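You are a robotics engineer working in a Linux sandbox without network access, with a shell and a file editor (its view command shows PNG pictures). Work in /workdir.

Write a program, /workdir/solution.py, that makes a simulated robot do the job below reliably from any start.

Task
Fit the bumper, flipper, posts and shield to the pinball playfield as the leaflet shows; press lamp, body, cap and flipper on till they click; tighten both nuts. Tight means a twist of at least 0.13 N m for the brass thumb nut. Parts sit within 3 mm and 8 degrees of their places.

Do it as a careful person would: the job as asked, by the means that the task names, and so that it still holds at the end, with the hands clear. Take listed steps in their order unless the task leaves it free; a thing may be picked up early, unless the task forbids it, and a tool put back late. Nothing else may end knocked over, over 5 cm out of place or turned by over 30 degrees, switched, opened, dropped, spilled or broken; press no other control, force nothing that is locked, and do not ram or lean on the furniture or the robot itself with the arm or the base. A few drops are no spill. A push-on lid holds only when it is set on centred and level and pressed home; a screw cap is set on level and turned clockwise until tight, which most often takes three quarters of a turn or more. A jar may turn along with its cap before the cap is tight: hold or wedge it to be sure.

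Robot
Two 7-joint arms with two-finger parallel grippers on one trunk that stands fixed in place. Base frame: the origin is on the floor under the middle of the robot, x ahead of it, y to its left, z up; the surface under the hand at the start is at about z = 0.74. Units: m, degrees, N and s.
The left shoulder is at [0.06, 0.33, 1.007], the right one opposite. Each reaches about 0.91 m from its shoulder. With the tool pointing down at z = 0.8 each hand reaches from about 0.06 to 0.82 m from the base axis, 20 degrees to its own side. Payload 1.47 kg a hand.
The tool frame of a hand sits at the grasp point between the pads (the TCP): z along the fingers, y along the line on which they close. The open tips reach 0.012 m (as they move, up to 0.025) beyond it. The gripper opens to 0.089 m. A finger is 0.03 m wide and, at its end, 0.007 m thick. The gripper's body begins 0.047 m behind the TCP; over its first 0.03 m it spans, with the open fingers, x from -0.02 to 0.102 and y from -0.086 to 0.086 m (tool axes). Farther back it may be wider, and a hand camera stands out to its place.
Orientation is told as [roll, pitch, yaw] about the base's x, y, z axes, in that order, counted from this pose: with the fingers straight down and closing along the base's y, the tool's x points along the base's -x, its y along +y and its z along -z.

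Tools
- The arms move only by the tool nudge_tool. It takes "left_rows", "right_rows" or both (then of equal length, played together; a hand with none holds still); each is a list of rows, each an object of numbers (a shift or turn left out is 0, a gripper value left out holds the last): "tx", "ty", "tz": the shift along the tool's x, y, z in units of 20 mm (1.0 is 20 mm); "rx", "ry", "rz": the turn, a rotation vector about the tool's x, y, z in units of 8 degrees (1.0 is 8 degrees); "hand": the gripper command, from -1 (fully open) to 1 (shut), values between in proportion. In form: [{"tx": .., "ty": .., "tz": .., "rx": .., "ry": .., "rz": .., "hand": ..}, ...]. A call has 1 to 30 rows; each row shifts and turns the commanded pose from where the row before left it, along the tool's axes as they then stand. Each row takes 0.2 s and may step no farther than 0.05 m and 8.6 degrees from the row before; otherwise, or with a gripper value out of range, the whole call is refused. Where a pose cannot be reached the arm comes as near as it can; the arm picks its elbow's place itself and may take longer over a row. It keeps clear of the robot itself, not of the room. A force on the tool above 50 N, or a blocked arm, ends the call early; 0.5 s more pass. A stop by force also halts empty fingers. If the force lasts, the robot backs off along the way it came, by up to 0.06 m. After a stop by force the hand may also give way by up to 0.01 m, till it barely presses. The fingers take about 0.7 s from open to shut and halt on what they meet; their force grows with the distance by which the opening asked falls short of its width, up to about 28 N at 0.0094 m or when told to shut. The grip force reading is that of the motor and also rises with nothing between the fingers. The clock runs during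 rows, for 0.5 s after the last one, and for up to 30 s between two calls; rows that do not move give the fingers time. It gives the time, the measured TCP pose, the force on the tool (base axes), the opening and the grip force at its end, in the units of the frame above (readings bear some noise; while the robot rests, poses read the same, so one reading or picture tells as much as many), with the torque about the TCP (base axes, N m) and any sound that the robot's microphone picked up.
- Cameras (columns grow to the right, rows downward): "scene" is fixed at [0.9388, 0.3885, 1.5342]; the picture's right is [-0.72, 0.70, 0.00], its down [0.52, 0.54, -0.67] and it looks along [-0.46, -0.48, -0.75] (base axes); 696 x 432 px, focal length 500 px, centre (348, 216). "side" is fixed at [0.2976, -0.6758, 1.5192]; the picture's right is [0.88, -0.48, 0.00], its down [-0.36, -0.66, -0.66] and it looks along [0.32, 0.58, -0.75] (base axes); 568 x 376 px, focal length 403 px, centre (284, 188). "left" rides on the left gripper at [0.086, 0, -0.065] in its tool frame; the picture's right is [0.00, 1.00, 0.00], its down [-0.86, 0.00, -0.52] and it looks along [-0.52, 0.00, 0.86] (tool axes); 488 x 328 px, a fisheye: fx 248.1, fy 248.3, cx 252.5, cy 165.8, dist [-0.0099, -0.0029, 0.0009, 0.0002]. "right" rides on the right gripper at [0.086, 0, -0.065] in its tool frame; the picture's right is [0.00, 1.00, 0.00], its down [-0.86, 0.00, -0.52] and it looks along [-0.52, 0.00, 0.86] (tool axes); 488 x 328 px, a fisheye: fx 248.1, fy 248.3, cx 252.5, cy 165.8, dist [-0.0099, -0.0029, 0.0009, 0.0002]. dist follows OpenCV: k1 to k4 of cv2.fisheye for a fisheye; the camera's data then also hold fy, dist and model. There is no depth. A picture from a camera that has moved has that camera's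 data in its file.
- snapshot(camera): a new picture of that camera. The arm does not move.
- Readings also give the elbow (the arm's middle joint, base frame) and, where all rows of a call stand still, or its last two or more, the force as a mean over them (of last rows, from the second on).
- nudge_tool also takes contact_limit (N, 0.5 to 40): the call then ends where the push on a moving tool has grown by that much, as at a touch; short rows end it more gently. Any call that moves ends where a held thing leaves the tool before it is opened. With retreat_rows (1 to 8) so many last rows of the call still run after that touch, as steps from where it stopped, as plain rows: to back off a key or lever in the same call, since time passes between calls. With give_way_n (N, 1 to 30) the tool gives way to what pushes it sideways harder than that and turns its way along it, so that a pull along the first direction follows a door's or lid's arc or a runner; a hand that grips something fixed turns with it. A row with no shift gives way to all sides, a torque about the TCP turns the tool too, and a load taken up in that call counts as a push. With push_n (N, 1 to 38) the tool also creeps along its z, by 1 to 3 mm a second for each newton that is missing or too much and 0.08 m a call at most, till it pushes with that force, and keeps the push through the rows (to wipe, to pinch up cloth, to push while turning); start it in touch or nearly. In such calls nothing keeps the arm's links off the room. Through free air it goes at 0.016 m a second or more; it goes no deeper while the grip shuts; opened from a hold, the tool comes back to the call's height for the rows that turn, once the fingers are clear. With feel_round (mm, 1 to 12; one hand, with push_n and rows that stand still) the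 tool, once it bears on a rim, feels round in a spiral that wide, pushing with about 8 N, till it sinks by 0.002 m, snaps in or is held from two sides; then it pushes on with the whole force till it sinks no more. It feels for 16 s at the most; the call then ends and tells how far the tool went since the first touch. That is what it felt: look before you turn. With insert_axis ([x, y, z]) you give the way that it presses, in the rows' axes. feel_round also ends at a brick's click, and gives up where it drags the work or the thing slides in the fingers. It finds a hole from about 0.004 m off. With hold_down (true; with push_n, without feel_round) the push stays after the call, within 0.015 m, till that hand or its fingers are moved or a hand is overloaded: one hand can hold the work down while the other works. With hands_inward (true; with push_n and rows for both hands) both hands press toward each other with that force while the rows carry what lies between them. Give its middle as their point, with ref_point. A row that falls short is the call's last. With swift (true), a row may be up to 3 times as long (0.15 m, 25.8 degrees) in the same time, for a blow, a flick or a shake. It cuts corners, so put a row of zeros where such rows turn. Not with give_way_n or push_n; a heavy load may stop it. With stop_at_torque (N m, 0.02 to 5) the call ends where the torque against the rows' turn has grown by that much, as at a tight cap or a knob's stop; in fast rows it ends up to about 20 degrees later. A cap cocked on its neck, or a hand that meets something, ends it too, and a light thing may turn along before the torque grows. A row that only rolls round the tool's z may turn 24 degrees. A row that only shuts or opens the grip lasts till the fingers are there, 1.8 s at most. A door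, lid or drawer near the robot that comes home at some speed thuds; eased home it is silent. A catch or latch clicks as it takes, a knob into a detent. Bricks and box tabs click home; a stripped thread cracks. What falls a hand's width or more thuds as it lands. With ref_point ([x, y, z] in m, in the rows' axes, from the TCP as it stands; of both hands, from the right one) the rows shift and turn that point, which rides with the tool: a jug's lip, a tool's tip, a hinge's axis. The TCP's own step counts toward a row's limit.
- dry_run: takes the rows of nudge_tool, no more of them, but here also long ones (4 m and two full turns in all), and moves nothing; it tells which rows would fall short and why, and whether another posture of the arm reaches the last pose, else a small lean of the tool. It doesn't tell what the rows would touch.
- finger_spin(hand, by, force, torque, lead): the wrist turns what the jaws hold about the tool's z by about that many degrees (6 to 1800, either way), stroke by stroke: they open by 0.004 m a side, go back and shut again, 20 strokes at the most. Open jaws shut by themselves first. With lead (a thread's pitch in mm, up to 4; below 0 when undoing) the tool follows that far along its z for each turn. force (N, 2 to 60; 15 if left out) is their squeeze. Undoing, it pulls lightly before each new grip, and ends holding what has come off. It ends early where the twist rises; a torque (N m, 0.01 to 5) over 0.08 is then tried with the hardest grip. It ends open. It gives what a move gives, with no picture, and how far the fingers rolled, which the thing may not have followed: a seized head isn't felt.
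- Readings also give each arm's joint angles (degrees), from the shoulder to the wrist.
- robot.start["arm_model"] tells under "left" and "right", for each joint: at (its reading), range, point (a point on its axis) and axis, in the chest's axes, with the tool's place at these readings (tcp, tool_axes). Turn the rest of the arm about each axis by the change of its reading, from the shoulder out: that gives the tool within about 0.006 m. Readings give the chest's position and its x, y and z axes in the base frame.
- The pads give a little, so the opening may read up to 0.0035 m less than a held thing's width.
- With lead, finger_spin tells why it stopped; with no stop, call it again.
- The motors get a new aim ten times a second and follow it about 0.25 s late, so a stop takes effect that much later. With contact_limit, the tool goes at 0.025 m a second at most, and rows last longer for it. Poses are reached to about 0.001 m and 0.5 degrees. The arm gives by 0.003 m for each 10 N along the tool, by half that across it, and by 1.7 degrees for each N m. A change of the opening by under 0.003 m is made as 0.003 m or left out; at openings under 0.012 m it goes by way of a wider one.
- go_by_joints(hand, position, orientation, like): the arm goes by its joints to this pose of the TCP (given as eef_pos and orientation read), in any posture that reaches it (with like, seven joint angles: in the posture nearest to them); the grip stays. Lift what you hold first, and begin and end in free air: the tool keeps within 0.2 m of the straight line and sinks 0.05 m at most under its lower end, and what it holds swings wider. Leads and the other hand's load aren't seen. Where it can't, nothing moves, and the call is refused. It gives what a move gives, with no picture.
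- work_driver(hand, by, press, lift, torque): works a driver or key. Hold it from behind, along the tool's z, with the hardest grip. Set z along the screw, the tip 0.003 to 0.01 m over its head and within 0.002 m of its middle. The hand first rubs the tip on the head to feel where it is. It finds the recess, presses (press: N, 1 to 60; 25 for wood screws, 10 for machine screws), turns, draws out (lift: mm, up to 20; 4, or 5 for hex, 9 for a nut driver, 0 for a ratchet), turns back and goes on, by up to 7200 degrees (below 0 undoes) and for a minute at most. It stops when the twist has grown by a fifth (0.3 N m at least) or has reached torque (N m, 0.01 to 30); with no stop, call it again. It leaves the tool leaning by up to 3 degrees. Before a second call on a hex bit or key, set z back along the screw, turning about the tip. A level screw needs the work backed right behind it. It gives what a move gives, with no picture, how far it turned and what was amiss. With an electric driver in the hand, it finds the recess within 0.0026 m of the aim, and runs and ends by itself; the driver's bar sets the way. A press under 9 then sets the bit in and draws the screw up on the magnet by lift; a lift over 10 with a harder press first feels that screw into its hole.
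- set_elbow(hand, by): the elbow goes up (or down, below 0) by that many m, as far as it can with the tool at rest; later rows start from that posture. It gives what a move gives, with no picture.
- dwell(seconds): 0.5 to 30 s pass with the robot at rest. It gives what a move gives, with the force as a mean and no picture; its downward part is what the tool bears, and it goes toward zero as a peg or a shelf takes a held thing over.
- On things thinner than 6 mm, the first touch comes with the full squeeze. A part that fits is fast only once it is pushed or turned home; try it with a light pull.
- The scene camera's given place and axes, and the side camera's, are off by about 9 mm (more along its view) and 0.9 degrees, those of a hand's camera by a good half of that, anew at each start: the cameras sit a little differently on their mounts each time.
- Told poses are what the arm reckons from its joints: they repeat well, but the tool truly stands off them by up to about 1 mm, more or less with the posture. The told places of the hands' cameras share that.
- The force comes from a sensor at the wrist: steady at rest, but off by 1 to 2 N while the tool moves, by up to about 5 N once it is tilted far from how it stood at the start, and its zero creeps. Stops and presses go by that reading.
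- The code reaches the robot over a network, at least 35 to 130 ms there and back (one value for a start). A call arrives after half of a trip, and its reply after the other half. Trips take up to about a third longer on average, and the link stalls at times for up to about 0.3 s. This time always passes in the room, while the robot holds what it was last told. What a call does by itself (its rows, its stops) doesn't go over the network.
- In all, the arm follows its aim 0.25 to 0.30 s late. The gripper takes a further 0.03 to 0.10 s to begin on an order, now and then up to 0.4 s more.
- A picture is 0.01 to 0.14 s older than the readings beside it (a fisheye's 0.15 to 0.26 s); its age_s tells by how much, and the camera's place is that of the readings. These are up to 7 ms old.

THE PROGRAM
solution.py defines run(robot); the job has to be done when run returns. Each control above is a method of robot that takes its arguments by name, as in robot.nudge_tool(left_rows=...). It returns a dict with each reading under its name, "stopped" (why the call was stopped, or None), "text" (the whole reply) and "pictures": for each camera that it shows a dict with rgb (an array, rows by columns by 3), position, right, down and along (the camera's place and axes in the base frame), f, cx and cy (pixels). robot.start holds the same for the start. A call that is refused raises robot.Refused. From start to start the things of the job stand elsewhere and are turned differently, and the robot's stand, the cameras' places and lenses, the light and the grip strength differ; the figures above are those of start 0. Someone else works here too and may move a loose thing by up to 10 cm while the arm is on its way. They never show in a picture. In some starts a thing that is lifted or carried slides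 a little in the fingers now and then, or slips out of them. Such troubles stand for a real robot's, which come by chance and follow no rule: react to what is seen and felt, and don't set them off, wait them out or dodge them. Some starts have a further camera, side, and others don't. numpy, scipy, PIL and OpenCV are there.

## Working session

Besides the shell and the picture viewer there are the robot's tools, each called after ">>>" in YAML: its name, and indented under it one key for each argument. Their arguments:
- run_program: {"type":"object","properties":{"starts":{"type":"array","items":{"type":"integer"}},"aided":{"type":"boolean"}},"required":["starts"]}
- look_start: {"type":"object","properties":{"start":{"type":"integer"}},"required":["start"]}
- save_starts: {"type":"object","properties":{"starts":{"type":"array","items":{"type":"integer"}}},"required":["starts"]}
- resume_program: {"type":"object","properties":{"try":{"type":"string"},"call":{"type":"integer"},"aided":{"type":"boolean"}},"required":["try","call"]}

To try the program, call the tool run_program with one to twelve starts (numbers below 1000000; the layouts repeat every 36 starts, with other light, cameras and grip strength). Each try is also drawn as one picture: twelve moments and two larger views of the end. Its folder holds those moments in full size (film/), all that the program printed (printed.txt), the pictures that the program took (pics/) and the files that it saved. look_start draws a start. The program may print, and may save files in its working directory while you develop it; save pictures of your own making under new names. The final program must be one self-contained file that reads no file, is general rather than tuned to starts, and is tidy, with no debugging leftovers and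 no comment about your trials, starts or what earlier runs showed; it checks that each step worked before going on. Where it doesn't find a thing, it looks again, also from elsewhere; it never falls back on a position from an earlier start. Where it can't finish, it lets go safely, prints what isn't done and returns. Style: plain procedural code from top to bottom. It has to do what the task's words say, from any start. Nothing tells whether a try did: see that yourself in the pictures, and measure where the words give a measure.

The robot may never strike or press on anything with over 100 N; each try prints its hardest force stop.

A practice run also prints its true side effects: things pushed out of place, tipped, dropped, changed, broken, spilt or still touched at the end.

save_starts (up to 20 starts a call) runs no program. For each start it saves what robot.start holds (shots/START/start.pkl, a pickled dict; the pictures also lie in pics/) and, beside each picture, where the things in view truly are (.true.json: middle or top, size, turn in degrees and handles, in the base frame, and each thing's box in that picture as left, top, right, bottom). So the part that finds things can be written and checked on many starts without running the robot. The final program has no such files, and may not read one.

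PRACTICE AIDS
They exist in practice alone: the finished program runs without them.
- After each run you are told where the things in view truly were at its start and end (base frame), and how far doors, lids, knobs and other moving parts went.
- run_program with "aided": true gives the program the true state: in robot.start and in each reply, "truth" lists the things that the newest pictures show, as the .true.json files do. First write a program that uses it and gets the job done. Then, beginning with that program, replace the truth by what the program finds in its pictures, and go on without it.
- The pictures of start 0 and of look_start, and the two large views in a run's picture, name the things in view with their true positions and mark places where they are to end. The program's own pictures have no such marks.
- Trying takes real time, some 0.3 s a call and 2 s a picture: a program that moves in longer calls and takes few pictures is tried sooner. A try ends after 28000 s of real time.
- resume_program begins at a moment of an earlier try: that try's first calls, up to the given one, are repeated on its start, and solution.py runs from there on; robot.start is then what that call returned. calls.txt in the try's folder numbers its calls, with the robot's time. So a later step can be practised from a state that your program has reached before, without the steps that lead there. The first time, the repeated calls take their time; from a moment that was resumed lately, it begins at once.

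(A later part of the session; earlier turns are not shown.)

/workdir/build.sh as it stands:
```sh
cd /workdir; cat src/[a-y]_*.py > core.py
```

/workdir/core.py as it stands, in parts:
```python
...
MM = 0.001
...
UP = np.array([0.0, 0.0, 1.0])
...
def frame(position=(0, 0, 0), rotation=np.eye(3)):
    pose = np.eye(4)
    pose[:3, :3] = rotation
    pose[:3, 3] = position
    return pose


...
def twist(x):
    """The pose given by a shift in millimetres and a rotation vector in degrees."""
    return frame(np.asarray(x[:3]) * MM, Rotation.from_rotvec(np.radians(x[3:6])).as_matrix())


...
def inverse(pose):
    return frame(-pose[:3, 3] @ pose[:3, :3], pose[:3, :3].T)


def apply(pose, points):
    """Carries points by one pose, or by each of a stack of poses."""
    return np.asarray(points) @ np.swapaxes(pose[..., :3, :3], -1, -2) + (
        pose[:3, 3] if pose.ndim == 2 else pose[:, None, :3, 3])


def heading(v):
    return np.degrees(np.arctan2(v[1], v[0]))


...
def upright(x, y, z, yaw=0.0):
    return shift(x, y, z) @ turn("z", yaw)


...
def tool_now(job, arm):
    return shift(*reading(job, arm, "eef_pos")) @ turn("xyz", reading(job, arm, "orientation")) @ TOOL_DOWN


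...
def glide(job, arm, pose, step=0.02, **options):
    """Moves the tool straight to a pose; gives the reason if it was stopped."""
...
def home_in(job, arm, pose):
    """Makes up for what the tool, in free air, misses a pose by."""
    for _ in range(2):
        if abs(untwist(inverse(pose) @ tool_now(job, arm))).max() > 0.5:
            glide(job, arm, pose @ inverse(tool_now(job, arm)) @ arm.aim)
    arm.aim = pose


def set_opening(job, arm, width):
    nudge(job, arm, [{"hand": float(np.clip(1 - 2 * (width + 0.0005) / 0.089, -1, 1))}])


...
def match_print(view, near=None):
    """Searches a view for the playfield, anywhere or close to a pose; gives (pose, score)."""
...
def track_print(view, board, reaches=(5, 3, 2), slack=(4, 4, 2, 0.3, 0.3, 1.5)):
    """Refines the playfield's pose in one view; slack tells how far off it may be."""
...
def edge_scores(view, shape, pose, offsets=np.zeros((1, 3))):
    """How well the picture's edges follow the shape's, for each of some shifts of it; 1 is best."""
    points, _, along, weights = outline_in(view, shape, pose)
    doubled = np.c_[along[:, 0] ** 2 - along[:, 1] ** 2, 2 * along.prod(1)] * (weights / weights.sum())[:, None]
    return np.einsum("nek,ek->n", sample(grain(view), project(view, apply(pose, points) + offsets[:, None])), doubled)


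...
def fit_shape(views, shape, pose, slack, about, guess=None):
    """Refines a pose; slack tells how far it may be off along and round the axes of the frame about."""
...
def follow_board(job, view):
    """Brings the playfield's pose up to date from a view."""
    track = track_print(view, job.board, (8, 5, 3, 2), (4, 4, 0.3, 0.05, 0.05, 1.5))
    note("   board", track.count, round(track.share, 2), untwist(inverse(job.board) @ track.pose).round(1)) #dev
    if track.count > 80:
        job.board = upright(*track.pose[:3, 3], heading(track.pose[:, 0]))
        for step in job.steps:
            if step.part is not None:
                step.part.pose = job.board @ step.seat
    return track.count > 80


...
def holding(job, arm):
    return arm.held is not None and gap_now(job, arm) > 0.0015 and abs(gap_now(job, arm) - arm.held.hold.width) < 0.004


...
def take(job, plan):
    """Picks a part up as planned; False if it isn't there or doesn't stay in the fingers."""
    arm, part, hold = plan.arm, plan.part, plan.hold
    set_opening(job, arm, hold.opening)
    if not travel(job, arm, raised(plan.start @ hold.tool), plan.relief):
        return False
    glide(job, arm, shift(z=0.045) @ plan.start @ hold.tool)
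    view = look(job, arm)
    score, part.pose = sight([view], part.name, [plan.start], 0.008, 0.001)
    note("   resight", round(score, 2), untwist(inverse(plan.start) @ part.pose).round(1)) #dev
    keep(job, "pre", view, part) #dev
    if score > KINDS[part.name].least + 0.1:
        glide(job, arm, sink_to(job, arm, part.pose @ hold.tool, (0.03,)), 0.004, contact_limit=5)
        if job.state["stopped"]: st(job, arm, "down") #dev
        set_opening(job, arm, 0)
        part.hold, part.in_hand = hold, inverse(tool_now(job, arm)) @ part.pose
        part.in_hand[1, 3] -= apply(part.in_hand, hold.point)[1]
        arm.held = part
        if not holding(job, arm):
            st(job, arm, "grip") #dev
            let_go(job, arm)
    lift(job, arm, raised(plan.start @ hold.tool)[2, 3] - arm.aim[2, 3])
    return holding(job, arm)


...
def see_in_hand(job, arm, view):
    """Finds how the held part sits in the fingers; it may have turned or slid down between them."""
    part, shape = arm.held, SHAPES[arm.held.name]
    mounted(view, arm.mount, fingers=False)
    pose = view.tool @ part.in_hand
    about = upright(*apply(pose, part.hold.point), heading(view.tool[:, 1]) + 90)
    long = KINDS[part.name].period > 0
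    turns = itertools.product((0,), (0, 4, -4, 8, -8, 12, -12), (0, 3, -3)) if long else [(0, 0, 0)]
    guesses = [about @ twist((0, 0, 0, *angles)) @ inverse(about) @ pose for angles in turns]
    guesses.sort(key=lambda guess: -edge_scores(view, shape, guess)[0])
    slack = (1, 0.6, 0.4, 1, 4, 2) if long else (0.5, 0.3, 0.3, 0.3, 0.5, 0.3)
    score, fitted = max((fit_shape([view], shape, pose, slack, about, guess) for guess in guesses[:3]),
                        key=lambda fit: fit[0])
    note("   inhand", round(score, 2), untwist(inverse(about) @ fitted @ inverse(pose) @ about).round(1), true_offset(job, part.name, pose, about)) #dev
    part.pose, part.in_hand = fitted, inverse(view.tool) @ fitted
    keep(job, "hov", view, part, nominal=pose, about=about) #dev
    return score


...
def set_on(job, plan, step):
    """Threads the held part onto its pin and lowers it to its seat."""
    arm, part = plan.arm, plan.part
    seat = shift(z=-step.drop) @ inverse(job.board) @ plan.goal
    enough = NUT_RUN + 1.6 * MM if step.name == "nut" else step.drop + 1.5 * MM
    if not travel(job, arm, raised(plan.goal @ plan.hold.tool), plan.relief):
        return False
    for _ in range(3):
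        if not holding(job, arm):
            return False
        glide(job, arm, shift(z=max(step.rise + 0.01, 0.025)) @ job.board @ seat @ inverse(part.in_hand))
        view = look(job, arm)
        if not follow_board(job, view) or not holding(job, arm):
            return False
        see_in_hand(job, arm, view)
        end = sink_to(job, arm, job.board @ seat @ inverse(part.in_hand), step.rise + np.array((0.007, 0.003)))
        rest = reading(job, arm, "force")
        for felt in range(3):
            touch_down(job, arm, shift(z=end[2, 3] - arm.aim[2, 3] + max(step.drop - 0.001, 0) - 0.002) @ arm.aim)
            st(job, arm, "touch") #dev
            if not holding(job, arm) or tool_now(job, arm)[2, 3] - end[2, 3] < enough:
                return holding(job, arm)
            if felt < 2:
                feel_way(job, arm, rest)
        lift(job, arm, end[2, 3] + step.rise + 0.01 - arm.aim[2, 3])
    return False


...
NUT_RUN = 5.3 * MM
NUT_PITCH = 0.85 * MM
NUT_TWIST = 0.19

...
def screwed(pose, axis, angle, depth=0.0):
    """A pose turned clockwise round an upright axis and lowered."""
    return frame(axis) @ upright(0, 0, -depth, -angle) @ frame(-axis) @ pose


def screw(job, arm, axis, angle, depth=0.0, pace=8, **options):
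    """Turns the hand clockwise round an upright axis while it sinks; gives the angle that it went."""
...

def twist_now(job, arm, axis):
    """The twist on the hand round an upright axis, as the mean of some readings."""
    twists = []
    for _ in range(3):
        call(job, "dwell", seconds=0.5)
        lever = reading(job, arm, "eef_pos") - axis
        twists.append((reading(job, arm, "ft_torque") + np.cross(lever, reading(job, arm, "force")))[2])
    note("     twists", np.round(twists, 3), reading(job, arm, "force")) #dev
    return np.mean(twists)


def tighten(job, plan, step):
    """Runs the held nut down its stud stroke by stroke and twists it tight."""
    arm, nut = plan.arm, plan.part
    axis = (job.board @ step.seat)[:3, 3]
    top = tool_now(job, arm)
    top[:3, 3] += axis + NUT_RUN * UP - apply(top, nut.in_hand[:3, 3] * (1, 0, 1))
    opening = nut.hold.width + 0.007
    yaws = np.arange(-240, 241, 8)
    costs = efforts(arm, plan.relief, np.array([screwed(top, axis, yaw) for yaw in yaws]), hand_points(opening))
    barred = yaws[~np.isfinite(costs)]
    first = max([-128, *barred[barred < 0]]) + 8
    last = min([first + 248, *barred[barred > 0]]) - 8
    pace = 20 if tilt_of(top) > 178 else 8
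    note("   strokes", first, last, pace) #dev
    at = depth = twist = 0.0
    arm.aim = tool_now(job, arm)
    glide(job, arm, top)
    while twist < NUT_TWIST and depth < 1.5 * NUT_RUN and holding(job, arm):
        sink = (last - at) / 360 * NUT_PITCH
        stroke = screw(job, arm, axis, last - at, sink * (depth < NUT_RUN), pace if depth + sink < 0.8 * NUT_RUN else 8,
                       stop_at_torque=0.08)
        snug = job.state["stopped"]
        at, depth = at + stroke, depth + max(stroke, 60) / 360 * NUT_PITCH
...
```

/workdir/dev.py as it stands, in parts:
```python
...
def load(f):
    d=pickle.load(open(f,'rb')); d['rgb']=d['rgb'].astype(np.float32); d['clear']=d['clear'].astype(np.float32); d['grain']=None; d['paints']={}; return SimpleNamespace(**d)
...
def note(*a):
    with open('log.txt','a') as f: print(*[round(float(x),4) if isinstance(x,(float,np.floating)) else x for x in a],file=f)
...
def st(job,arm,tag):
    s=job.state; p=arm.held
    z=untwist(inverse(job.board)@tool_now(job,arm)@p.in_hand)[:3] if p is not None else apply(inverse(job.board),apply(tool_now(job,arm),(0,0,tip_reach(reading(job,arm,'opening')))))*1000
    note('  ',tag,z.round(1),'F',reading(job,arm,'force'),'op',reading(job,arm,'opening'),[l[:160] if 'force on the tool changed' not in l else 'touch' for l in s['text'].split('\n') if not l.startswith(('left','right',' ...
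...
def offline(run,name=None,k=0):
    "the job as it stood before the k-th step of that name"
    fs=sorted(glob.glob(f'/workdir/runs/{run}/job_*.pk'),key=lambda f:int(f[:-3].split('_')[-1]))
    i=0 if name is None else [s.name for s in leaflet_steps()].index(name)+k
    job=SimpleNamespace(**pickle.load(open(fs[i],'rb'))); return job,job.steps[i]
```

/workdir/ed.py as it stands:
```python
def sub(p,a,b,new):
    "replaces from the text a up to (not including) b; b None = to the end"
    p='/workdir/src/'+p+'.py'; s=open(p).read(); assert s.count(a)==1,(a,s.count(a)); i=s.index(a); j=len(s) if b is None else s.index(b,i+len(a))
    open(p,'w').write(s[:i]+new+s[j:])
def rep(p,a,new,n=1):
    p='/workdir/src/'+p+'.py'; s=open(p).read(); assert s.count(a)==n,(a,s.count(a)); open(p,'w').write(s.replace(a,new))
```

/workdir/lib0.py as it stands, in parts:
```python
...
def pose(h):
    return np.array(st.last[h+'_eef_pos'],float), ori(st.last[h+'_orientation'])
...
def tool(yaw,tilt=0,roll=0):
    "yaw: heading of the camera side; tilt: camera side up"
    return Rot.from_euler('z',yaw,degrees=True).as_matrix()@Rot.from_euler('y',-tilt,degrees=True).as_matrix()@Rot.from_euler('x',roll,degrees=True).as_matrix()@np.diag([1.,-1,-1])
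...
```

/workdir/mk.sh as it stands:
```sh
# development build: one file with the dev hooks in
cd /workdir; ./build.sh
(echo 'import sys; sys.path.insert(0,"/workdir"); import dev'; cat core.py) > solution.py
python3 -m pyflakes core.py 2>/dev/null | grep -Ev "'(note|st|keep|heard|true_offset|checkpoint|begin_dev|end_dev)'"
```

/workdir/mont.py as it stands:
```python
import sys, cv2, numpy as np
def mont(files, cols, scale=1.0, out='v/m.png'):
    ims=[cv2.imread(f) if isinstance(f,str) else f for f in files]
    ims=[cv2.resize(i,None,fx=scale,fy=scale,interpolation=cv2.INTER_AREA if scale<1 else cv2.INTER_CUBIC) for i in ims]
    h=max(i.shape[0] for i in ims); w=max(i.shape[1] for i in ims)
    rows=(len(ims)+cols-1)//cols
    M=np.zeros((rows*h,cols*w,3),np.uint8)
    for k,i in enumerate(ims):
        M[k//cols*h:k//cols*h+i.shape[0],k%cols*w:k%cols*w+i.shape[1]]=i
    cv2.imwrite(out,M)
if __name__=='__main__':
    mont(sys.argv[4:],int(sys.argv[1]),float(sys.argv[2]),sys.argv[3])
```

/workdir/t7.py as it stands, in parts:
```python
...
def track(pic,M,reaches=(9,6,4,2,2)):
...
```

View /workdir/start0/pics/000_scene.png

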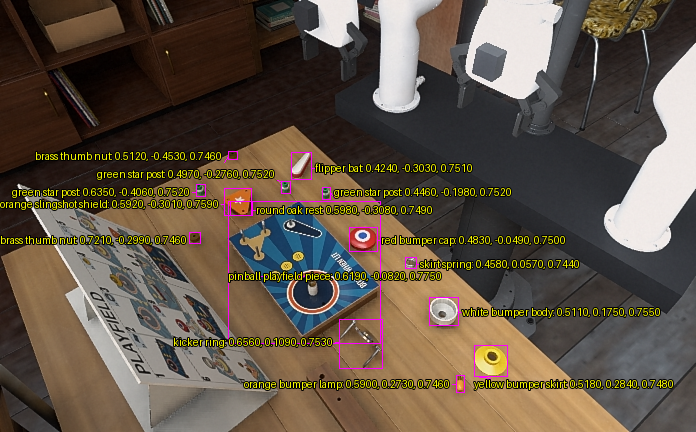

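```bash
cd /workdir && grep -n "^nut" -A14 runs/018_start10/log.txt | sed -E "s/ +/ /g" | cut -c1-170 | head -60; echo; sed -E "s/ +/ /g" runs/019_start5/log.txt | cut -c1-200 | head -70
```

```text
160:nut left direct 1.7 tilts 0 0 t 580.0
161- resight 0.76 [ 0.5 -0.1 -0. -0. -0. 0. ]
162- !! 405 ['heard: thud', 'stopped (left hand): the held thing left the tool; the commanded pose is now the measured one']
163- LOST 0.0
164- found nut 0.53 [ 0.42 -0.05 0.75] 0
165:nut left direct 1.7 tilts 0 0 t 609.8
166- resight 0.71 [ 3.3 0.2 -0. 0. -0. -0. ]
167- board 364 0.75 [ 0. -0.2 0.3 -0.1 0.1 -0.2]
168- inhand 0.4 [ 0.8 0.3 -0.4 0.1 0.1 0. ] true [-2.2 0.6 0.4] tilt 180
169- touch [102.1 18.5 35.5] F [-0.4 0.1 0.3] op 0.0199 ['touch']
170- shove [101.7 18. 35.2] F [0.1 0.4 5.2] op 0.0199 []
171- feel [98.1 21.3 30.6] F [1.2 4.4 5.5] op 0.0197 ['the left tool went since the first touch: [0.0042, 0.0022, -0.005]']
172- touch [98.2 21.3 30.5] F [0.5 0.2 0.4] op 0.0197 ['touch']
173- strokes -120 120 20
174- stroke 0.33 [101.9 18.4 30.1] F [-0.8 -0.8 -5.6] op 0.0197 []
175- stroke 1.00 [100.5 20.1 35.1] F [3.8 2.2 3.4] op 0.0115 []
176- stroke 1.67 [102.5 18.7 30.6] F [ 0.9 -0.2 -0.1] op 0.0199 []
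177- stroke 2.33 [102.5 18.1 30.3] F [-1.2 -2.2 -0.1] op 0.0197 []
178- stroke 3.00 [101.6 18.4 29.4] F [ 0. -0.3 0. ] op 0.0192 []
179- stroke 3.67 [101.5 18.2 29.8] F [-0.1 2.9 0. ] op 0.0199 []
--
207:nut right direct 2.6 tilts 0 0 t 810.8
208- resight 0.74 [-0.1 -0.2 0. -0. -0. -0. ]
209- board 350 0.77 [-0.2 -0. 0.5 -0. 0. 0.3]
210- inhand 0.52 [-0.1 0.2 -0.1 -0. 0. -0. ] true [-0.2 0.5 0.2] tilt 0
211- touch [108.3 61.9 31.8] F [-1.1 -0.7 -2.7] op 0.0199 ['touch']
212- strokes -120 120 20
213- stroke 0.33 [107.8 61.8 34.6] F [-0.3 0.1 0.4] op 0.0199 []
214- tight 0.000 turns 0.33 +0
215- board 168 0.72 [ 0.4 -0. -0.1 0. 0. -0.2]
216- seated -0.0 
217-FAILED nut
218-END ['nut'] clock 851.7 real 1275 cpu 43

snug nut 78.0 board [-104.0] z 0.807 hand -29 t 680.6 []
 !! 379 ['stopped in row 4 (right hand): the torque grew by the amount asked; the commanded pose is now the measured one']
slow 0.08 went 5 True grip 28.5 nut 77.0 board [-104.0] z 0.807 hand 7 t 687.6 []
 !! 386 ['stopped in row 4 (right hand): the torque grew by the amount asked; the commanded pose is now the measured one']
slow 0.11 went 8 True grip 28.3 nut 74.0 board [-104.0] z 0.807 hand 3 t 694.2 []
 !! 393 ['stopped in row 6 (right hand): the torque grew by the amount asked; the commanded pose is now the measured one']
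slow 0.14 went 16 True grip 27.8 nut 68.0 board [-104.0] z 0.807 hand -4 t 702.2 []
 !! 400 ['stopped in row 7 (right hand): the torque grew by the amount asked; the commanded pose is now the measured one']
slow 0.17 went 16 True grip 27.9 nut 68.0 board [-104.0] z 0.807 hand -4 t 709.6 []
 !! 407 ['stopped in row 8 (right hand): the torque grew by the amount asked; the commanded pose is now the measured one']
slow 0.2 went 22 True grip 28.3 nut 63.0 board [-104.0] z 0.807 hand -10 t 718.2 []
 !! 414 ['stopped in row 13 (right hand): the torque grew by the amount asked; the commanded pose is now the measured on']
slow 0.3 went 34 True grip 28.7 nut 53.0 board [-104.0] z 0.807 hand -23 t 728.1 []
 !! 420 ['stopped: the twist at the wrist rose to the torque asked for']
spin 0.13 nut 51.0 board [-104.0] z 0.807 hand 11 t 743.9 ['fingers rolled: 1.0', 'strokes: 2', 'stopped: the twist at the wrist rose to the torque asked for']
 !! 427 ['stopped: the twist at the wrist rose to the torque asked for']
spin 0.16 nut 51.0 board [-104.0] z 0.807 hand 12 t 761.4 ['fingers rolled: 0.0', 'strokes: 2', 'stopped: the twist at the wrist rose to the torque asked for']
 !! 433 ['stopped: the twist at the wrist rose to the torque asked for']
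spin 0.2 nut 50.0 board [-104.0] z 0.807 hand -24 t 781.1 ['fingers rolled: 58.0', 'strokes: 2', 'stopped: the twist at the wrist rose to the torque asked for']
spin 0.3 nut 49.0 board [-104.0] z 0.807 hand -78 t 793.8 ['fingers rolled: 90.0', 'strokes: 2']
 !! 444 ['stopped in row 2 (right hand): the torque grew by the amount asked; the commanded pose is now the measured one']
pace 8 0.2 went 1 True nut 49.0 board [-104.0] z 0.807 hand 10 t 802.4 []
pace 8 0.3 went 80 False nut 49.0 board [-104.0] z 0.807 hand -69 t 810.7 []
 !! 458 ['stopped in row 2 (right hand): the torque grew by the amount asked; the commanded pose is now the measured one']
pace 20 0.3 went 5 True nut 49.0 board [-104.0] z 0.807 hand 6 t 818.6 []
```

```bash
cd /workdir && for s in 1 2 5 6 7 8 9 12 13; do echo == $s; grep "^nut" -A9 runs/018_start$s/log.txt | grep -E "inhand|touch|shove|feel|strokes|stroke 0\.|stroke 1\.[0-2]" | sed -E "s/ +/ /g" | cut -c1-120; done
```

```text
== 1
 inhand 0.46 [-0.2 0.2 -0. 0. -0.1 0. ] true [0.3 0.2 0.7] tilt 1
 touch [102. 17.9 31.6] F [0.1 0.1 0. ] op 0.0197 ['touch']
 strokes -48 48 8
 stroke 0.17 [102. 18. 31.5] F [-1.2 -2.5 -2.2] op 0.0192 []
 stroke 0.43 [101.9 17.4 30.9] F [-0.1 0.5 0.2] op 0.0197 []
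 stroke 0.70 [102. 17.6 31.8] F [-0.3 0.4 0. ] op 0.02 []
 stroke 0.97 [102.2 17.8 31.8] F [ 1.6 -1.8 0. ] op 0.0192 []
 inhand 0.64 [ 0.5 0. 0.1 0. -0.1 0. ] true [ 0.4 0.2 -0.2] tilt 0
 touch [107.9 62.2 31.4] F [-0.2 0.1 0.3] op 0.0192 ['touch']
 strokes -72 40 8
 stroke 0.17 [109.5 62.1 32.7] F [ 0.3 -1.7 -0.7] op 0.0192 ['stopped in row 4 (right hand): the torque grew by the amou
== 2
 inhand 0.54 [ 0. -0.2 -0.1 0. -0.2 0. ] true [-1.2 1.2 0.5] tilt 0
 touch [102.2 18. 31.9] F [0.4 0.3 1. ] op 0.02 ['touch']
 strokes -120 120 20
 stroke 0.33 [102.3 17.6 31.8] F [-0.4 0.3 -2.2] op 0.02 []
 stroke 1.00 [101.6 18.1 32.2] F [0.5 3. 0.1] op 0.0196 []
 inhand 0.47 [-0.3 -0.1 0.1 0. 0.1 -0. ] true [-1.2 0.5 -0. ] tilt 0
 touch [108.6 61.2 31.5] F [-0.4 0.6 1.3] op 0.0196 ['touch']
 strokes -104 64 8
 stroke 0.18 [107.8 62.1 31.7] F [-0.5 -1.5 -1.5] op 0.0196 []
 stroke 0.64 [108.4 61. 32.5] F [0.7 0. 0.6] op 0.0191 []
 stroke 1.11 [108. 61.8 32.8] F [0.9 0.7 3.1] op 0.02 []
== 5
 inhand 0.56 [-0.1 -0.2 -0.2 0. -0.1 0. ] true [ 0.6 -0.1 0. ] tilt 0
 touch [102.4 17.7 31.4] F [0.6 0. 0. ] op 0.0196 ['touch']
 strokes -120 120 20
 stroke 0.33 [102.3 17.8 31.2] F [ 0.1 -0.9 -2.9] op 0.0196 []
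 stroke 1.00 [102.1 17.8 31.9] F [-0.3 0.7 -0.3] op 0.0192 []
 inhand 0.48 [ 0.2 -0. -0.2 0. 0. 0. ] true [0.6 0.4 0.2] tilt 0
 touch [107.9 61.7 30.9] F [-0.1 0.1 -0.2] op 0.0192 ['touch']
 strokes -120 120 20
 stroke 0.33 [108.3 61.9 30.5] F [-0.6 1.3 -5.9] op 0.0192 []
 stroke 1.00 [108.4 61.8 30.6] F [ 0.6 -1.9 -0.8] op 0.0199 []
== 6
 inhand 0.62 [ 0.2 -0.1 0.1 0. 0.3 0. ] true [ 1.1 -1.8 -0.5] tilt 1
 touch [102.2 17.9 32.5] F [-0.1 0.6 -0.5] op 0.0192 ['touch']
 strokes -120 120 20
 stroke 0.33 [101.6 18.4 33.3] F [0.6 1.7 0.7] op 0.0192 []
 stroke 1.00 [102.4 16.9 31.1] F [-2.1 -2.1 -0.1] op 0.0197 []
 down [335. 158.5 -27.2] F [0.5 0.3 0.3] op 0.0331 ['touch']
 inhand 0.36 [-0.3 -0.1 0.2 0. -0. 0. ] true [-0.3 -1.6 0.5] tilt 0
 touch [107.8 61.8 29.7] F [0.2 0.4 0.4] op 0.0187 ['touch']
 strokes -120 96 8
 stroke 0.27 [107.5 61.1 32.6] F [ 0.5 0. -0.1] op 0.0187 []
 stroke 0.87 [108.8 60.2 32. ] F [-2.8 -1.2 0.1] op 0.0187 []
== 7
 inhand 0.6 [-0.4 -0.1 0.1 0. 0.1 0. ] true [-0.3 -0.5 0.4] tilt 0
 touch [102. 17.9 31.4] F [ 0.6 -0.2 -0.2] op 0.0191 ['touch']
 strokes -120 120 20
 stroke 0.33 [101.9 17.7 31. ] F [ 0.5 0.3 -3.1] op 0.0191 []
 stroke 1.00 [102. 18. 31.6] F [ 1.3 0.2 -0.6] op 0.0199 []
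 inhand 0.4 [-0.2 -0.3 0.1 -0. -0. 0. ] true [-0. -0.1 0.3] tilt 0
 touch [107.9 62. 31.3] F [ 0.1 -0.4 -0.4] op 0.0199 ['touch']
 strokes -104 72 8
 stroke 0.20 [108.2 61.3 31.2] F [-0.8 -1.3 -3. ] op 0.0199 []
 stroke 0.69 [108.4 60.5 32. ] F [-1.9 -1.5 0.2] op 0.0199 []
 stroke 1.18 [108.9 60.5 31.2] F [ 1.2 -2.1 -0.5] op 0.0195 []
== 8
 inhand 0.68 [-0.2 -0.5 0.2 0.1 0.1 0. ] true [-1.1 0.3 -0. ] tilt 0
 touch [101.8 18. 33.4] F [-0.2 -0.3 -0.4] op 0.02 ['touch']
 strokes -120 120 20
 stroke 0.33 [101.9 17.9 31.1] F [ 0.4 1.1 -5.4] op 0.02 []
 stroke 1.00 [102.6 17.4 31.8] F [-0.6 -3.4 -0.1] op 0.0196 []
 inhand 0.67 [-0.2 -0.2 -0. -0. 0.1 0. ] true [-1. 0.7 0.1] tilt 0
 touch [108.2 62. 31.7] F [ 0.4 -0.7 0.5] op 0.02 ['touch']
 strokes -120 120 8
 stroke 0.33 [107.8 62.3 31.5] F [-0.1 -0.1 -3.8] op 0.02 []
 stroke 1.00 [107.1 62.2 30.6] F [-0.1 -0.9 -0.6] op 0.0196 []
== 9
 inhand 0.48 [ 0.2 -0.1 -0. -0. -0.1 0. ] true [0.1 0.4 0.3] tilt 0
 touch [101.5 18.2 31.1] F [-0.1 -0.1 0.9] op 0.0191 ['touch']
 strokes -48 56 8
 stroke 0.17 [101.3 17.9 31.2] F [-3.4 0.6 -1.2] op 0.0191 []
 stroke 0.46 [101.1 17.5 31.8] F [-0.4 0.2 0.5] op 0.0191 []
 stroke 0.74 [100.9 17.5 31.7] F [ 0. -2.6 0.7] op 0.0191 []
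 stroke 1.03 [100.8 17.8 31.2] F [-3.4 -1.4 1.1] op 0.0194 []
 inhand 0.5 [-0.4 -0.2 0.1 -0. 0.2 0. ] true [-0. 0.3 0.3] tilt 0
 touch [108. 62. 33.4] F [-0.7 -0.2 -0.8] op 0.0202 ['touch']
 strokes -80 48 8
 stroke 0.17 [107.4 61.6 31.5] F [-0.2 -0.6 -6.2] op 0.0202 []
 stroke 0.52 [107.2 62.1 31.6] F [-2.2 -0.1 -0.5] op 0.0191 []
 stroke 0.88 [107.4 61.9 31.8] F [-1.9 -0.7 -0.4] op 0.0202 []
 stroke 1.23 [107.4 61.7 31.4] F [-2.9 0. -0.6] op 0.0191 []
== 12
 inhand 0.5 [-0.2 0.1 0.1 -0.1 0.1 0. ] true [-0.3 -0.1 0.2] tilt 0
 touch [101.8 18.2 32. ] F [ 1.7 -0.7 -0.3] op 0.0192 ['touch']
 strokes -120 120 20
 stroke 0.33 [102.1 18.3 31.7] F [ 1.2 -0.8 -2.5] op 0.0192 []
 stroke 1.00 [102. 17.2 31.2] F [-0.6 -3.2 0. ] op 0.02 []
 inhand 0.35 [-0.5 -0.1 0.2 0. -0.1 -0. ] true [-0.1 -0.2 0.8] tilt 0
 touch [108. 61.8 30.9] F [ 1.4 -1.1 0.6] op 0.0192 ['touch']
 strokes -120 88 8
 stroke 0.24 [108. 61.2 31. ] F [ 1.4 -1.3 -3.2] op 0.0192 []
 stroke 0.82 [109.2 61.4 31. ] F [-1.8 -2.5 0.5] op 0.0192 []
== 13
 inhand 0.57 [-0.3 -0.1 0.2 0. 0.1 0. ] true [ 0.2 0.2 -0.2] tilt 0
 touch [102. 18.3 31.3] F [-1. -0.5 0.8] op 0.0195 ['touch']
 strokes -120 120 20
 stroke 0.33 [101.7 18.1 31.1] F [-0.3 0.1 -3.2] op 0.0192 []
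 stroke 1.00 [101.8 18. 31.6] F [-0.9 0.3 0.5] op 0.0201 []
 inhand 0.51 [-0.3 -0.2 0.1 0. -0. 0. ] true [-0.2 -0.4 -0.1] tilt 0
 touch [108. 62.4 33.7] F [-1.5 0.1 0.1] op 0.0195 ['touch']
 strokes -112 72 8
 stroke 0.20 [108.3 61.5 31.3] F [-2.9 -1.3 -1.2] op 0.0195 []
 stroke 0.71 [109.5 61.8 31.6] F [-1.6 -3. 0.7] op 0.0192 []
 stroke 1.22 [108.8 61.1 31.3] F [-3. -2.9 0.5] op 0.0192 []
```

```bash
cd /workdir && python3 - <<'E'
from ed import *
sub('j_hand','def twist_now','def tighten','')
sub('j_hand','    at = depth = twist = 0.0',None,'''    at = depth = reached = 0.0
    torques = list(NUT_TORQUES)
    arm.aim = tool_now(job, arm)
    glide(job, arm, top)
    home_in(job, arm, top)
    while torques and depth < 1.5 * NUT_RUN and holding(job, arm):
        if reached:
            stroke = screw(job, arm, axis, min(last - at, 45), pace=3, stop_at_torque=torques[0])
        else:
            sink = (last - at) / 360 * NUT_PITCH
            stroke = screw(job, arm, axis, last - at, sink * (depth < NUT_RUN), pace if depth + sink < 0.8 * NUT_RUN else 8,
                           stop_at_torque=torques[0])
            depth += max(stroke, 60) / 360 * NUT_PITCH
        st(job, arm, f"stroke {depth / NUT_PITCH:.2f} {stroke:.0f} {torques[0]}") #dev
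        if job.state["stopped"] and depth > 0.6 * NUT_RUN:
            reached = torques.pop(0)
        elif reached >= NUT_TORQUES[1]:
            torques.pop(0)
        else:
            reached, torques = 0.0, list(NUT_TORQUES)
        if torques:
            set_opening(job, arm, opening)
            at += stroke + screw(job, arm, axis, first - at - stroke, pace=pace)
            home_in(job, arm, screwed(top, axis, at, min(depth, NUT_RUN - 0.7 * MM)))
            set_opening(job, arm, 0)
    note(f"   tight {reached} turns {depth / NUT_PITCH:.2f}") #dev
    return reached >= NUT_TORQUES[1]
''')
rep('j_hand','NUT_TWIST = 0.19','NUT_TORQUES = (0.08, 0.2, 0.3, 0.3)')
rep('j_hand','top[:3, 3] += axis + NUT_RUN * UP -','top[:3, 3] += axis + (NUT_RUN - 0.7 * MM) * UP -')
sub('j_hand','    turns = itertools.product((0,), (0, 4','    slack = (1, 0.6','''    turns = itertools.product((0,), (0, 4, -4, 8, -8, 12, -12), (0, 3, -3)) if long else [(0, 0, 0)]
    slides = np.arange(0, 9, 0.5)[:, None] * -MM * UP
    guesses = []
    for angles in turns:
        guess = about @ twist((0, 0, 0, *angles)) @ inverse(about) @ pose
        scores = edge_scores(view, shape, guess, slides)
        scores[3:] -= 0.04
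        guesses.append((scores.max(), frame(slides[scores.argmax()] * (scores.argmax() > 2)), guess))
    guesses.sort(key=lambda guess: -guess[0])
''')
sub('j_hand','    score, fitted = max((fit_shape','    note("   inhand"','''    fits = [fit_shape([view], shape, slide @ pose, slack, slide @ about, slide @ guess) for _, slide, guess in guesses[:3]]
    score, fitted = max(fits, key=lambda fit: fit[0])
''')
rep('j_hand','else step.drop + 1.5 * MM\n','else step.drop + np.clip((step.rise - step.drop) / 3, 1.5 * MM, 3 * MM)\n')
sub('i_look','    if track.count > 80:',None,'''    seen = track.count > 25 and track.share > 0.3
    if seen:
        job.board = upright(*track.pose[:3, 3], heading(track.pose[:, 0]))
        for step in job.steps:
            if step.part is not None:
                step.part.pose = job.board @ step.seat
    return seen
''')
E
sh mk.sh; grep -h "   board" runs/018*/log.txt | awk '{print $2,$3}' | sort -k2 -n | head -20 | tr '\n' ';'
cat > t32.py <<'E'
from dev import *
import builtins
out=[]
builtins.note=lambda *a: out.append(a); builtins.keep=lambda *a,**k:None
for f in sorted(glob.glob(f'runs/{sys.argv[1]}_*/*_hov.pkl')):
    v=load(f); job,_=offline(f.split('/')[1]); arm=job.arms[v.hand]; job.robot=SimpleNamespace(truth=v.truth)
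    arm.held=SimpleNamespace(name=v.name,in_hand=inverse(v.tool)@v.nominal,hold=SimpleNamespace(point=apply(inverse(v.nominal),v.about[:3,3])))
    out.clear(); see_in_hand(job,arm,v); a=out[0]
    tz=float(a[3].split(']')[0].split()[-1]) if a[3] else 0
    if abs(a[2][2])>0.9 or abs(tz)>1.5 or a[1]<0.3: print(f[9:],*a[1:])
E
python3 t32.py 018
```

```text
0 0.0;0 0.0;0 0.0;41 0.1;58 0.12;70 0.15;82 0.17;112 0.23;32 0.47;33 0.47;46 0.47;49 0.48;40 0.49;48 0.49;49 0.49;50 0.5;49 0.51;93 0.53;37 0.54;30 0.55;start10/030_ring_hov.pkl 0.73 [ 0.4 -0.3 -1.8  0.2  4.4  0.4] true [0.4 0.3 0.1] tilt 1
start10/040_cap_hov.pkl 0.84 [-0.  -0.3 -2.3 -0.   1.   0. ] true [-0.6  0.2 -2.7] tilt 1
start10/061_nut_hov.pkl 0.44 [-0.2  0.2 -1.7  0.  -0.3 -0. ] true [-2.2  0.6  0.4] tilt 180
start11/022_spring_hov.pkl 0.29 [-0.2 -0.  -0.   0.   0.1 -0. ] true [0.7 0.2 0.6] tilt 0
start4/039_cap_hov.pkl 0.83 [-0.1 -0.2 -5.9 -0.   0.5 -0. ] true [-0.5  0.9 -5.8] tilt 0
start4/040_cap_hov.pkl 0.84 [ 0.   0.2 -5.9 -0.   0.8 -0. ] true [-0.2  0.7 -6.2] tilt 1
start4/041_cap_hov.pkl 0.82 [ 0.2 -0.1 -5.9 -0.   0.8 -0. ] true [-0.5  0.5 -6.2] tilt 1
start4/045_cap_hov.pkl 0.8 [-0.1 -0.1 -3.5  0.   0.6 -0. ] true [-0.4  1.4 -4.2] tilt 0
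start6/037_lamp_hov.pkl 0.52 [ 0.2 -0.2 -0.4 -0.   0.1  0. ] true [ 0.5  0.3 -2. ] tilt 0
start6/058_shield_hov.pkl 0.81 [ 0.9 -0.   1.5  0.2 -0.4  0.3] true [-0.6  0.9 -0.5] tilt 0
start8/059_post_hov.pkl 0.49 [-0.1 -0.5 -1.8 -0.  -0.1 -0. ] true [-1.3  0.7 -2.5] tilt 0
start9/045_post_hov.pkl 0.45 [-0.1 -0.2 -1.9  0.  -0.3  0. ] true [-0.2  0.2 -2.5] tilt 0
```

```bash
cd /workdir && for f in runs/018*/log.txt; do awk -v f=$f '/^[a-z]+ (left|right)/{n=$1} /   board/{if($3<0.3) print substr(f,10,8),n,$0}' $f; done | sed -E "s/ +/ /g"; grep -h "^[a-z]* \(left\|right\)" runs/018_start5/log.txt; cat stats.py | head -30
```

```text
start1/l nut board 41 0.1 [-0.6 -1. -0. -0. 0. 2.9]
start11/ nut board 0 0.0 [0. 0. 0. 0. 0. 0.]
start11/ nut board 0 0.0 [0. 0. 0. 0. 0. 0.]
start11/ nut board 0 0.0 [0. 0. 0. 0. 0. 0.]
start13/ nut board 70 0.15 [ 0.8 0.6 -0.3 -0. -0. -2.1]
start2/l nut board 58 0.12 [ 3. 0.6 -0.3 0. 0. -1.2]
start4/l cap board 112 0.23 [ 3.7 -5.2 1.8 -0.1 -0. -1.3]
start4/l cap board 82 0.17 [ 6.3 -5.4 0.9 -0. -0. -0.6]
calib left 6 [ 2.   5.8 -7.3 -0.8  0.5 -0.2]
calib right 6 [ 0.3  4.5 -0.4 -0.2 -0.2 -0.1]
spring right direct 3.4 tilts 0 0 t 85.7
skirt left direct 2.1 tilts 0 0 t 144.4
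ring left direct 2.7 tilts 36 22 t 190.3
lamp left direct 6.1 tilts 0 90 t 234.7
body left direct 1.4 tilts 0 0 t 268.5
cap right direct 2.9 tilts 10 10 t 325.9
flipper right direct 1.8 tilts 0 0 t 384.5
post right direct 1.9 tilts 0 0 t 420.7
post right direct 2.0 tilts 0 0 t 453.1
post right direct 2.3 tilts 0 0 t 486.8
shield right direct 3.0 tilts 0 0 t 519.1
nut right direct 1.8 tilts 0 0 t 549.0
nut right direct 2.2 tilts 0 0 t 1722.6
import sys,glob,re,collections,numpy as np
R=collections.defaultdict(lambda:collections.defaultdict(list))
for d in sum([sorted(glob.glob(f'runs/{a}_start*')) for a in sys.argv[1:]],[]):
    s=d.split('start')[1]; h=None
    for l in open(d+'/log.txt'):
        w=l.split()
        if re.match(r'[a-z]+ (left|right) (direct|STAGE)',l): h=w[0]; R[h]['n'].append(s)
        elif h and w[0]=='pressed': R[h]['press'].append(w[1]+('' if w[2]=='True' else 'x'))
        elif h and w[0] in('shove','feel'): R[h][w[0]].append(s)
        elif h and w[0] in('resight','inhand','seated'):
            R[h][w[0]].append(float(w[1]))
            m=re.search(r'true \[([^]]*)\] tilt (\d+)',l)
            if m and w[0]=='inhand':
                t=np.array(m[1].split(),float); f=np.array(re.search(r'\[([^]]*)\]',l)[1].split(),float); R[h]['err'].append(t-f[:3])
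                if abs(t).max()>1.7 or int(m[2])>3: print('slip?',s,h,' '.join(w))
for h,r in R.items():
    print(h,len(r['n']),*[f"{k} {min(r[k]):.2f}/{np.median(r[k]):.2f}" for k in('resight','inhand','seated') if r[k]],'err',np.mean(r['err'],0).round(1),np.std(r['err'],0).round(1),*[f"{k}: {','.join(r[k])}" for k in('shove','feel','press') if r[k]])
```

```bash
cd /workdir && python3 - <<'E'
from ed import *
sub('i_look','    track = track_print(view, job.board, (8, 5','    note("   board"','''    reaches, slack = (8, 5, 3, 2), (4, 4, 0.3, 0.05, 0.05, 1.5)
    track = track_print(view, job.board, reaches, slack)
    for near in (job.board, None):
        if track.share < 0.4:
            track = max(track, track_print(view, match_print(view, near)[0], reaches, slack), key=lambda fit: fit.count)
''')
sub('j_hand','    slides = np.arange(0, 9','    guesses.sort','''    slides = np.vstack([(0, 0, 0), *np.arange(1.5, 9, 0.5)[:, None, None] * MM * (-UP, view.tool[:3, :3] @ part.down)])
    guesses = []
    for angles in turns:
        guess = about @ twist((0, 0, 0, *angles)) @ inverse(about) @ pose
        scores = edge_scores(view, shape, guess, slides) - 0.04 * slides.any(1)
        guesses.append((scores.max(), frame(slides[scores.argmax()]), guess))
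''')
rep('j_hand','''        arm.held = part
''','''        arm.held, part.down = part, -arm.aim[2, :3]
''')
E
sh mk.sh; sed -i 's/arm.held=SimpleNamespace(name=v.name,/arm.held=SimpleNamespace(down=UP,name=v.name,/' t32.py; python3 t32.py 018
```

```text
start1/061_nut_hov.pkl 0.65 [ 0.2  0.  -1.8  0.  -0.1  0. ] true [ 0.4  0.2 -0.2] tilt 0
start10/030_ring_hov.pkl 0.74 [ 0.5 -0.2 -1.5 -0.   7.4 -0.4] true [0.4 0.3 0.1] tilt 1
start10/040_cap_hov.pkl 0.84 [-0.  -0.3 -2.3 -0.   1.   0. ] true [-0.6  0.2 -2.7] tilt 1
start10/046_post_hov.pkl 0.38 [-0.  -0.3 -1.3  0.  -0.4 -0. ] true [ 0.2  0.2 -0.3] tilt 0
start10/061_nut_hov.pkl 0.44 [-0.2  0.2 -1.7  0.  -0.3 -0. ] true [-2.2  0.6  0.4] tilt 180
start11/022_spring_hov.pkl 0.38 [-0.2  0.1 -1.5 -0.1  0.3 -0. ] true [0.7 0.2 0.6] tilt 0
start12/030_ring_hov.pkl 0.72 [ 0.3 -0.2 -1.8  0.2 -3.6 -0. ] true [ 1.2  0.3 -1.1] tilt 4
start12/046_post_hov.pkl 0.37 [-0.2 -0.1 -1.3 -0.1 -0.   0. ] true [0.3 0.2 0.2] tilt 0
start13/022_spring_hov.pkl 0.64 [-0.4 -0.3 -1.4  0.   0.1 -0. ] true [ 0.9 -0.   0.6] tilt 0
start4/039_cap_hov.pkl 0.83 [-0.1 -0.2 -5.9 -0.   0.5 -0. ] true [-0.5  0.9 -5.8] tilt 0
start4/040_cap_hov.pkl 0.84 [ 0.   0.2 -5.9 -0.   0.8 -0. ] true [-0.2  0.7 -6.2] tilt 1
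start4/041_cap_hov.pkl 0.82 [ 0.2 -0.1 -5.9 -0.   0.8 -0. ] true [-0.5  0.5 -6.2] tilt 1
start4/045_cap_hov.pkl 0.8 [-0.1 -0.1 -3.5  0.   0.6 -0. ] true [-0.4  1.4 -4.2] tilt 0
start4/054_post_hov.pkl 0.53 [ 0.1 -0.4 -1.4  0.2 -0.2 -0. ] true [-0.7  0.7 -1.3] tilt 1
start5/022_spring_hov.pkl 0.52 [-0.  -0.1 -1.9 -0.   0.3  0. ] true [ 0.9 -0.1  0.3] tilt 0
start6/037_lamp_hov.pkl 0.52 [ 0.2 -0.2 -0.4 -0.   0.1  0. ] true [ 0.5  0.3 -2. ] tilt 0
start6/058_shield_hov.pkl 0.81 [ 0.9 -0.   1.5  0.3 -0.3  0.3] true [-0.6  0.9 -0.5] tilt 0
start8/059_post_hov.pkl 0.49 [-0.1 -0.5 -1.8 -0.  -0.1 -0. ] true [-1.3  0.7 -2.5] tilt 0
start9/022_spring_hov.pkl 0.58 [-0.4 -0.1 -1.6 -0.1  0.2  0. ] true [1.9 0.3 0.5] tilt 0
start9/045_post_hov.pkl 0.45 [-0.1 -0.2 -1.9  0.  -0.3  0. ] true [-0.2  0.2 -2.5] tilt 0
start9/048_post_hov.pkl 0.44 [-0.   0.1 -1.4 -0.2 -0.2  0. ] true [ 0.2  0.2 -1.1] tilt 3
```

```bash
cd /workdir && python3 - <<'E'
from ed import *
sub('j_hand','    slides = np.vstack([(0, 0, 0)','    guesses.sort','''    slides = np.vstack(np.arange(0, 9, 0.5)[:, None, None] * MM * (-UP, view.tool[:3, :3] @ part.down))
    slid = np.linalg.norm(slides, axis=1) > 1.2 * MM
    guesses = []
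    for angles in turns:
        guess = about @ twist((0, 0, 0, *angles)) @ inverse(about) @ pose
        scores = edge_scores(view, shape, guess, slides) - 0.04 * slid
        guesses.append((scores.max(), frame((slides * slid[:, None])[scores.argmax()]), guess))
''')
E
sh mk.sh; python3 t32.py 018 | wc -l
```

```text
11
```

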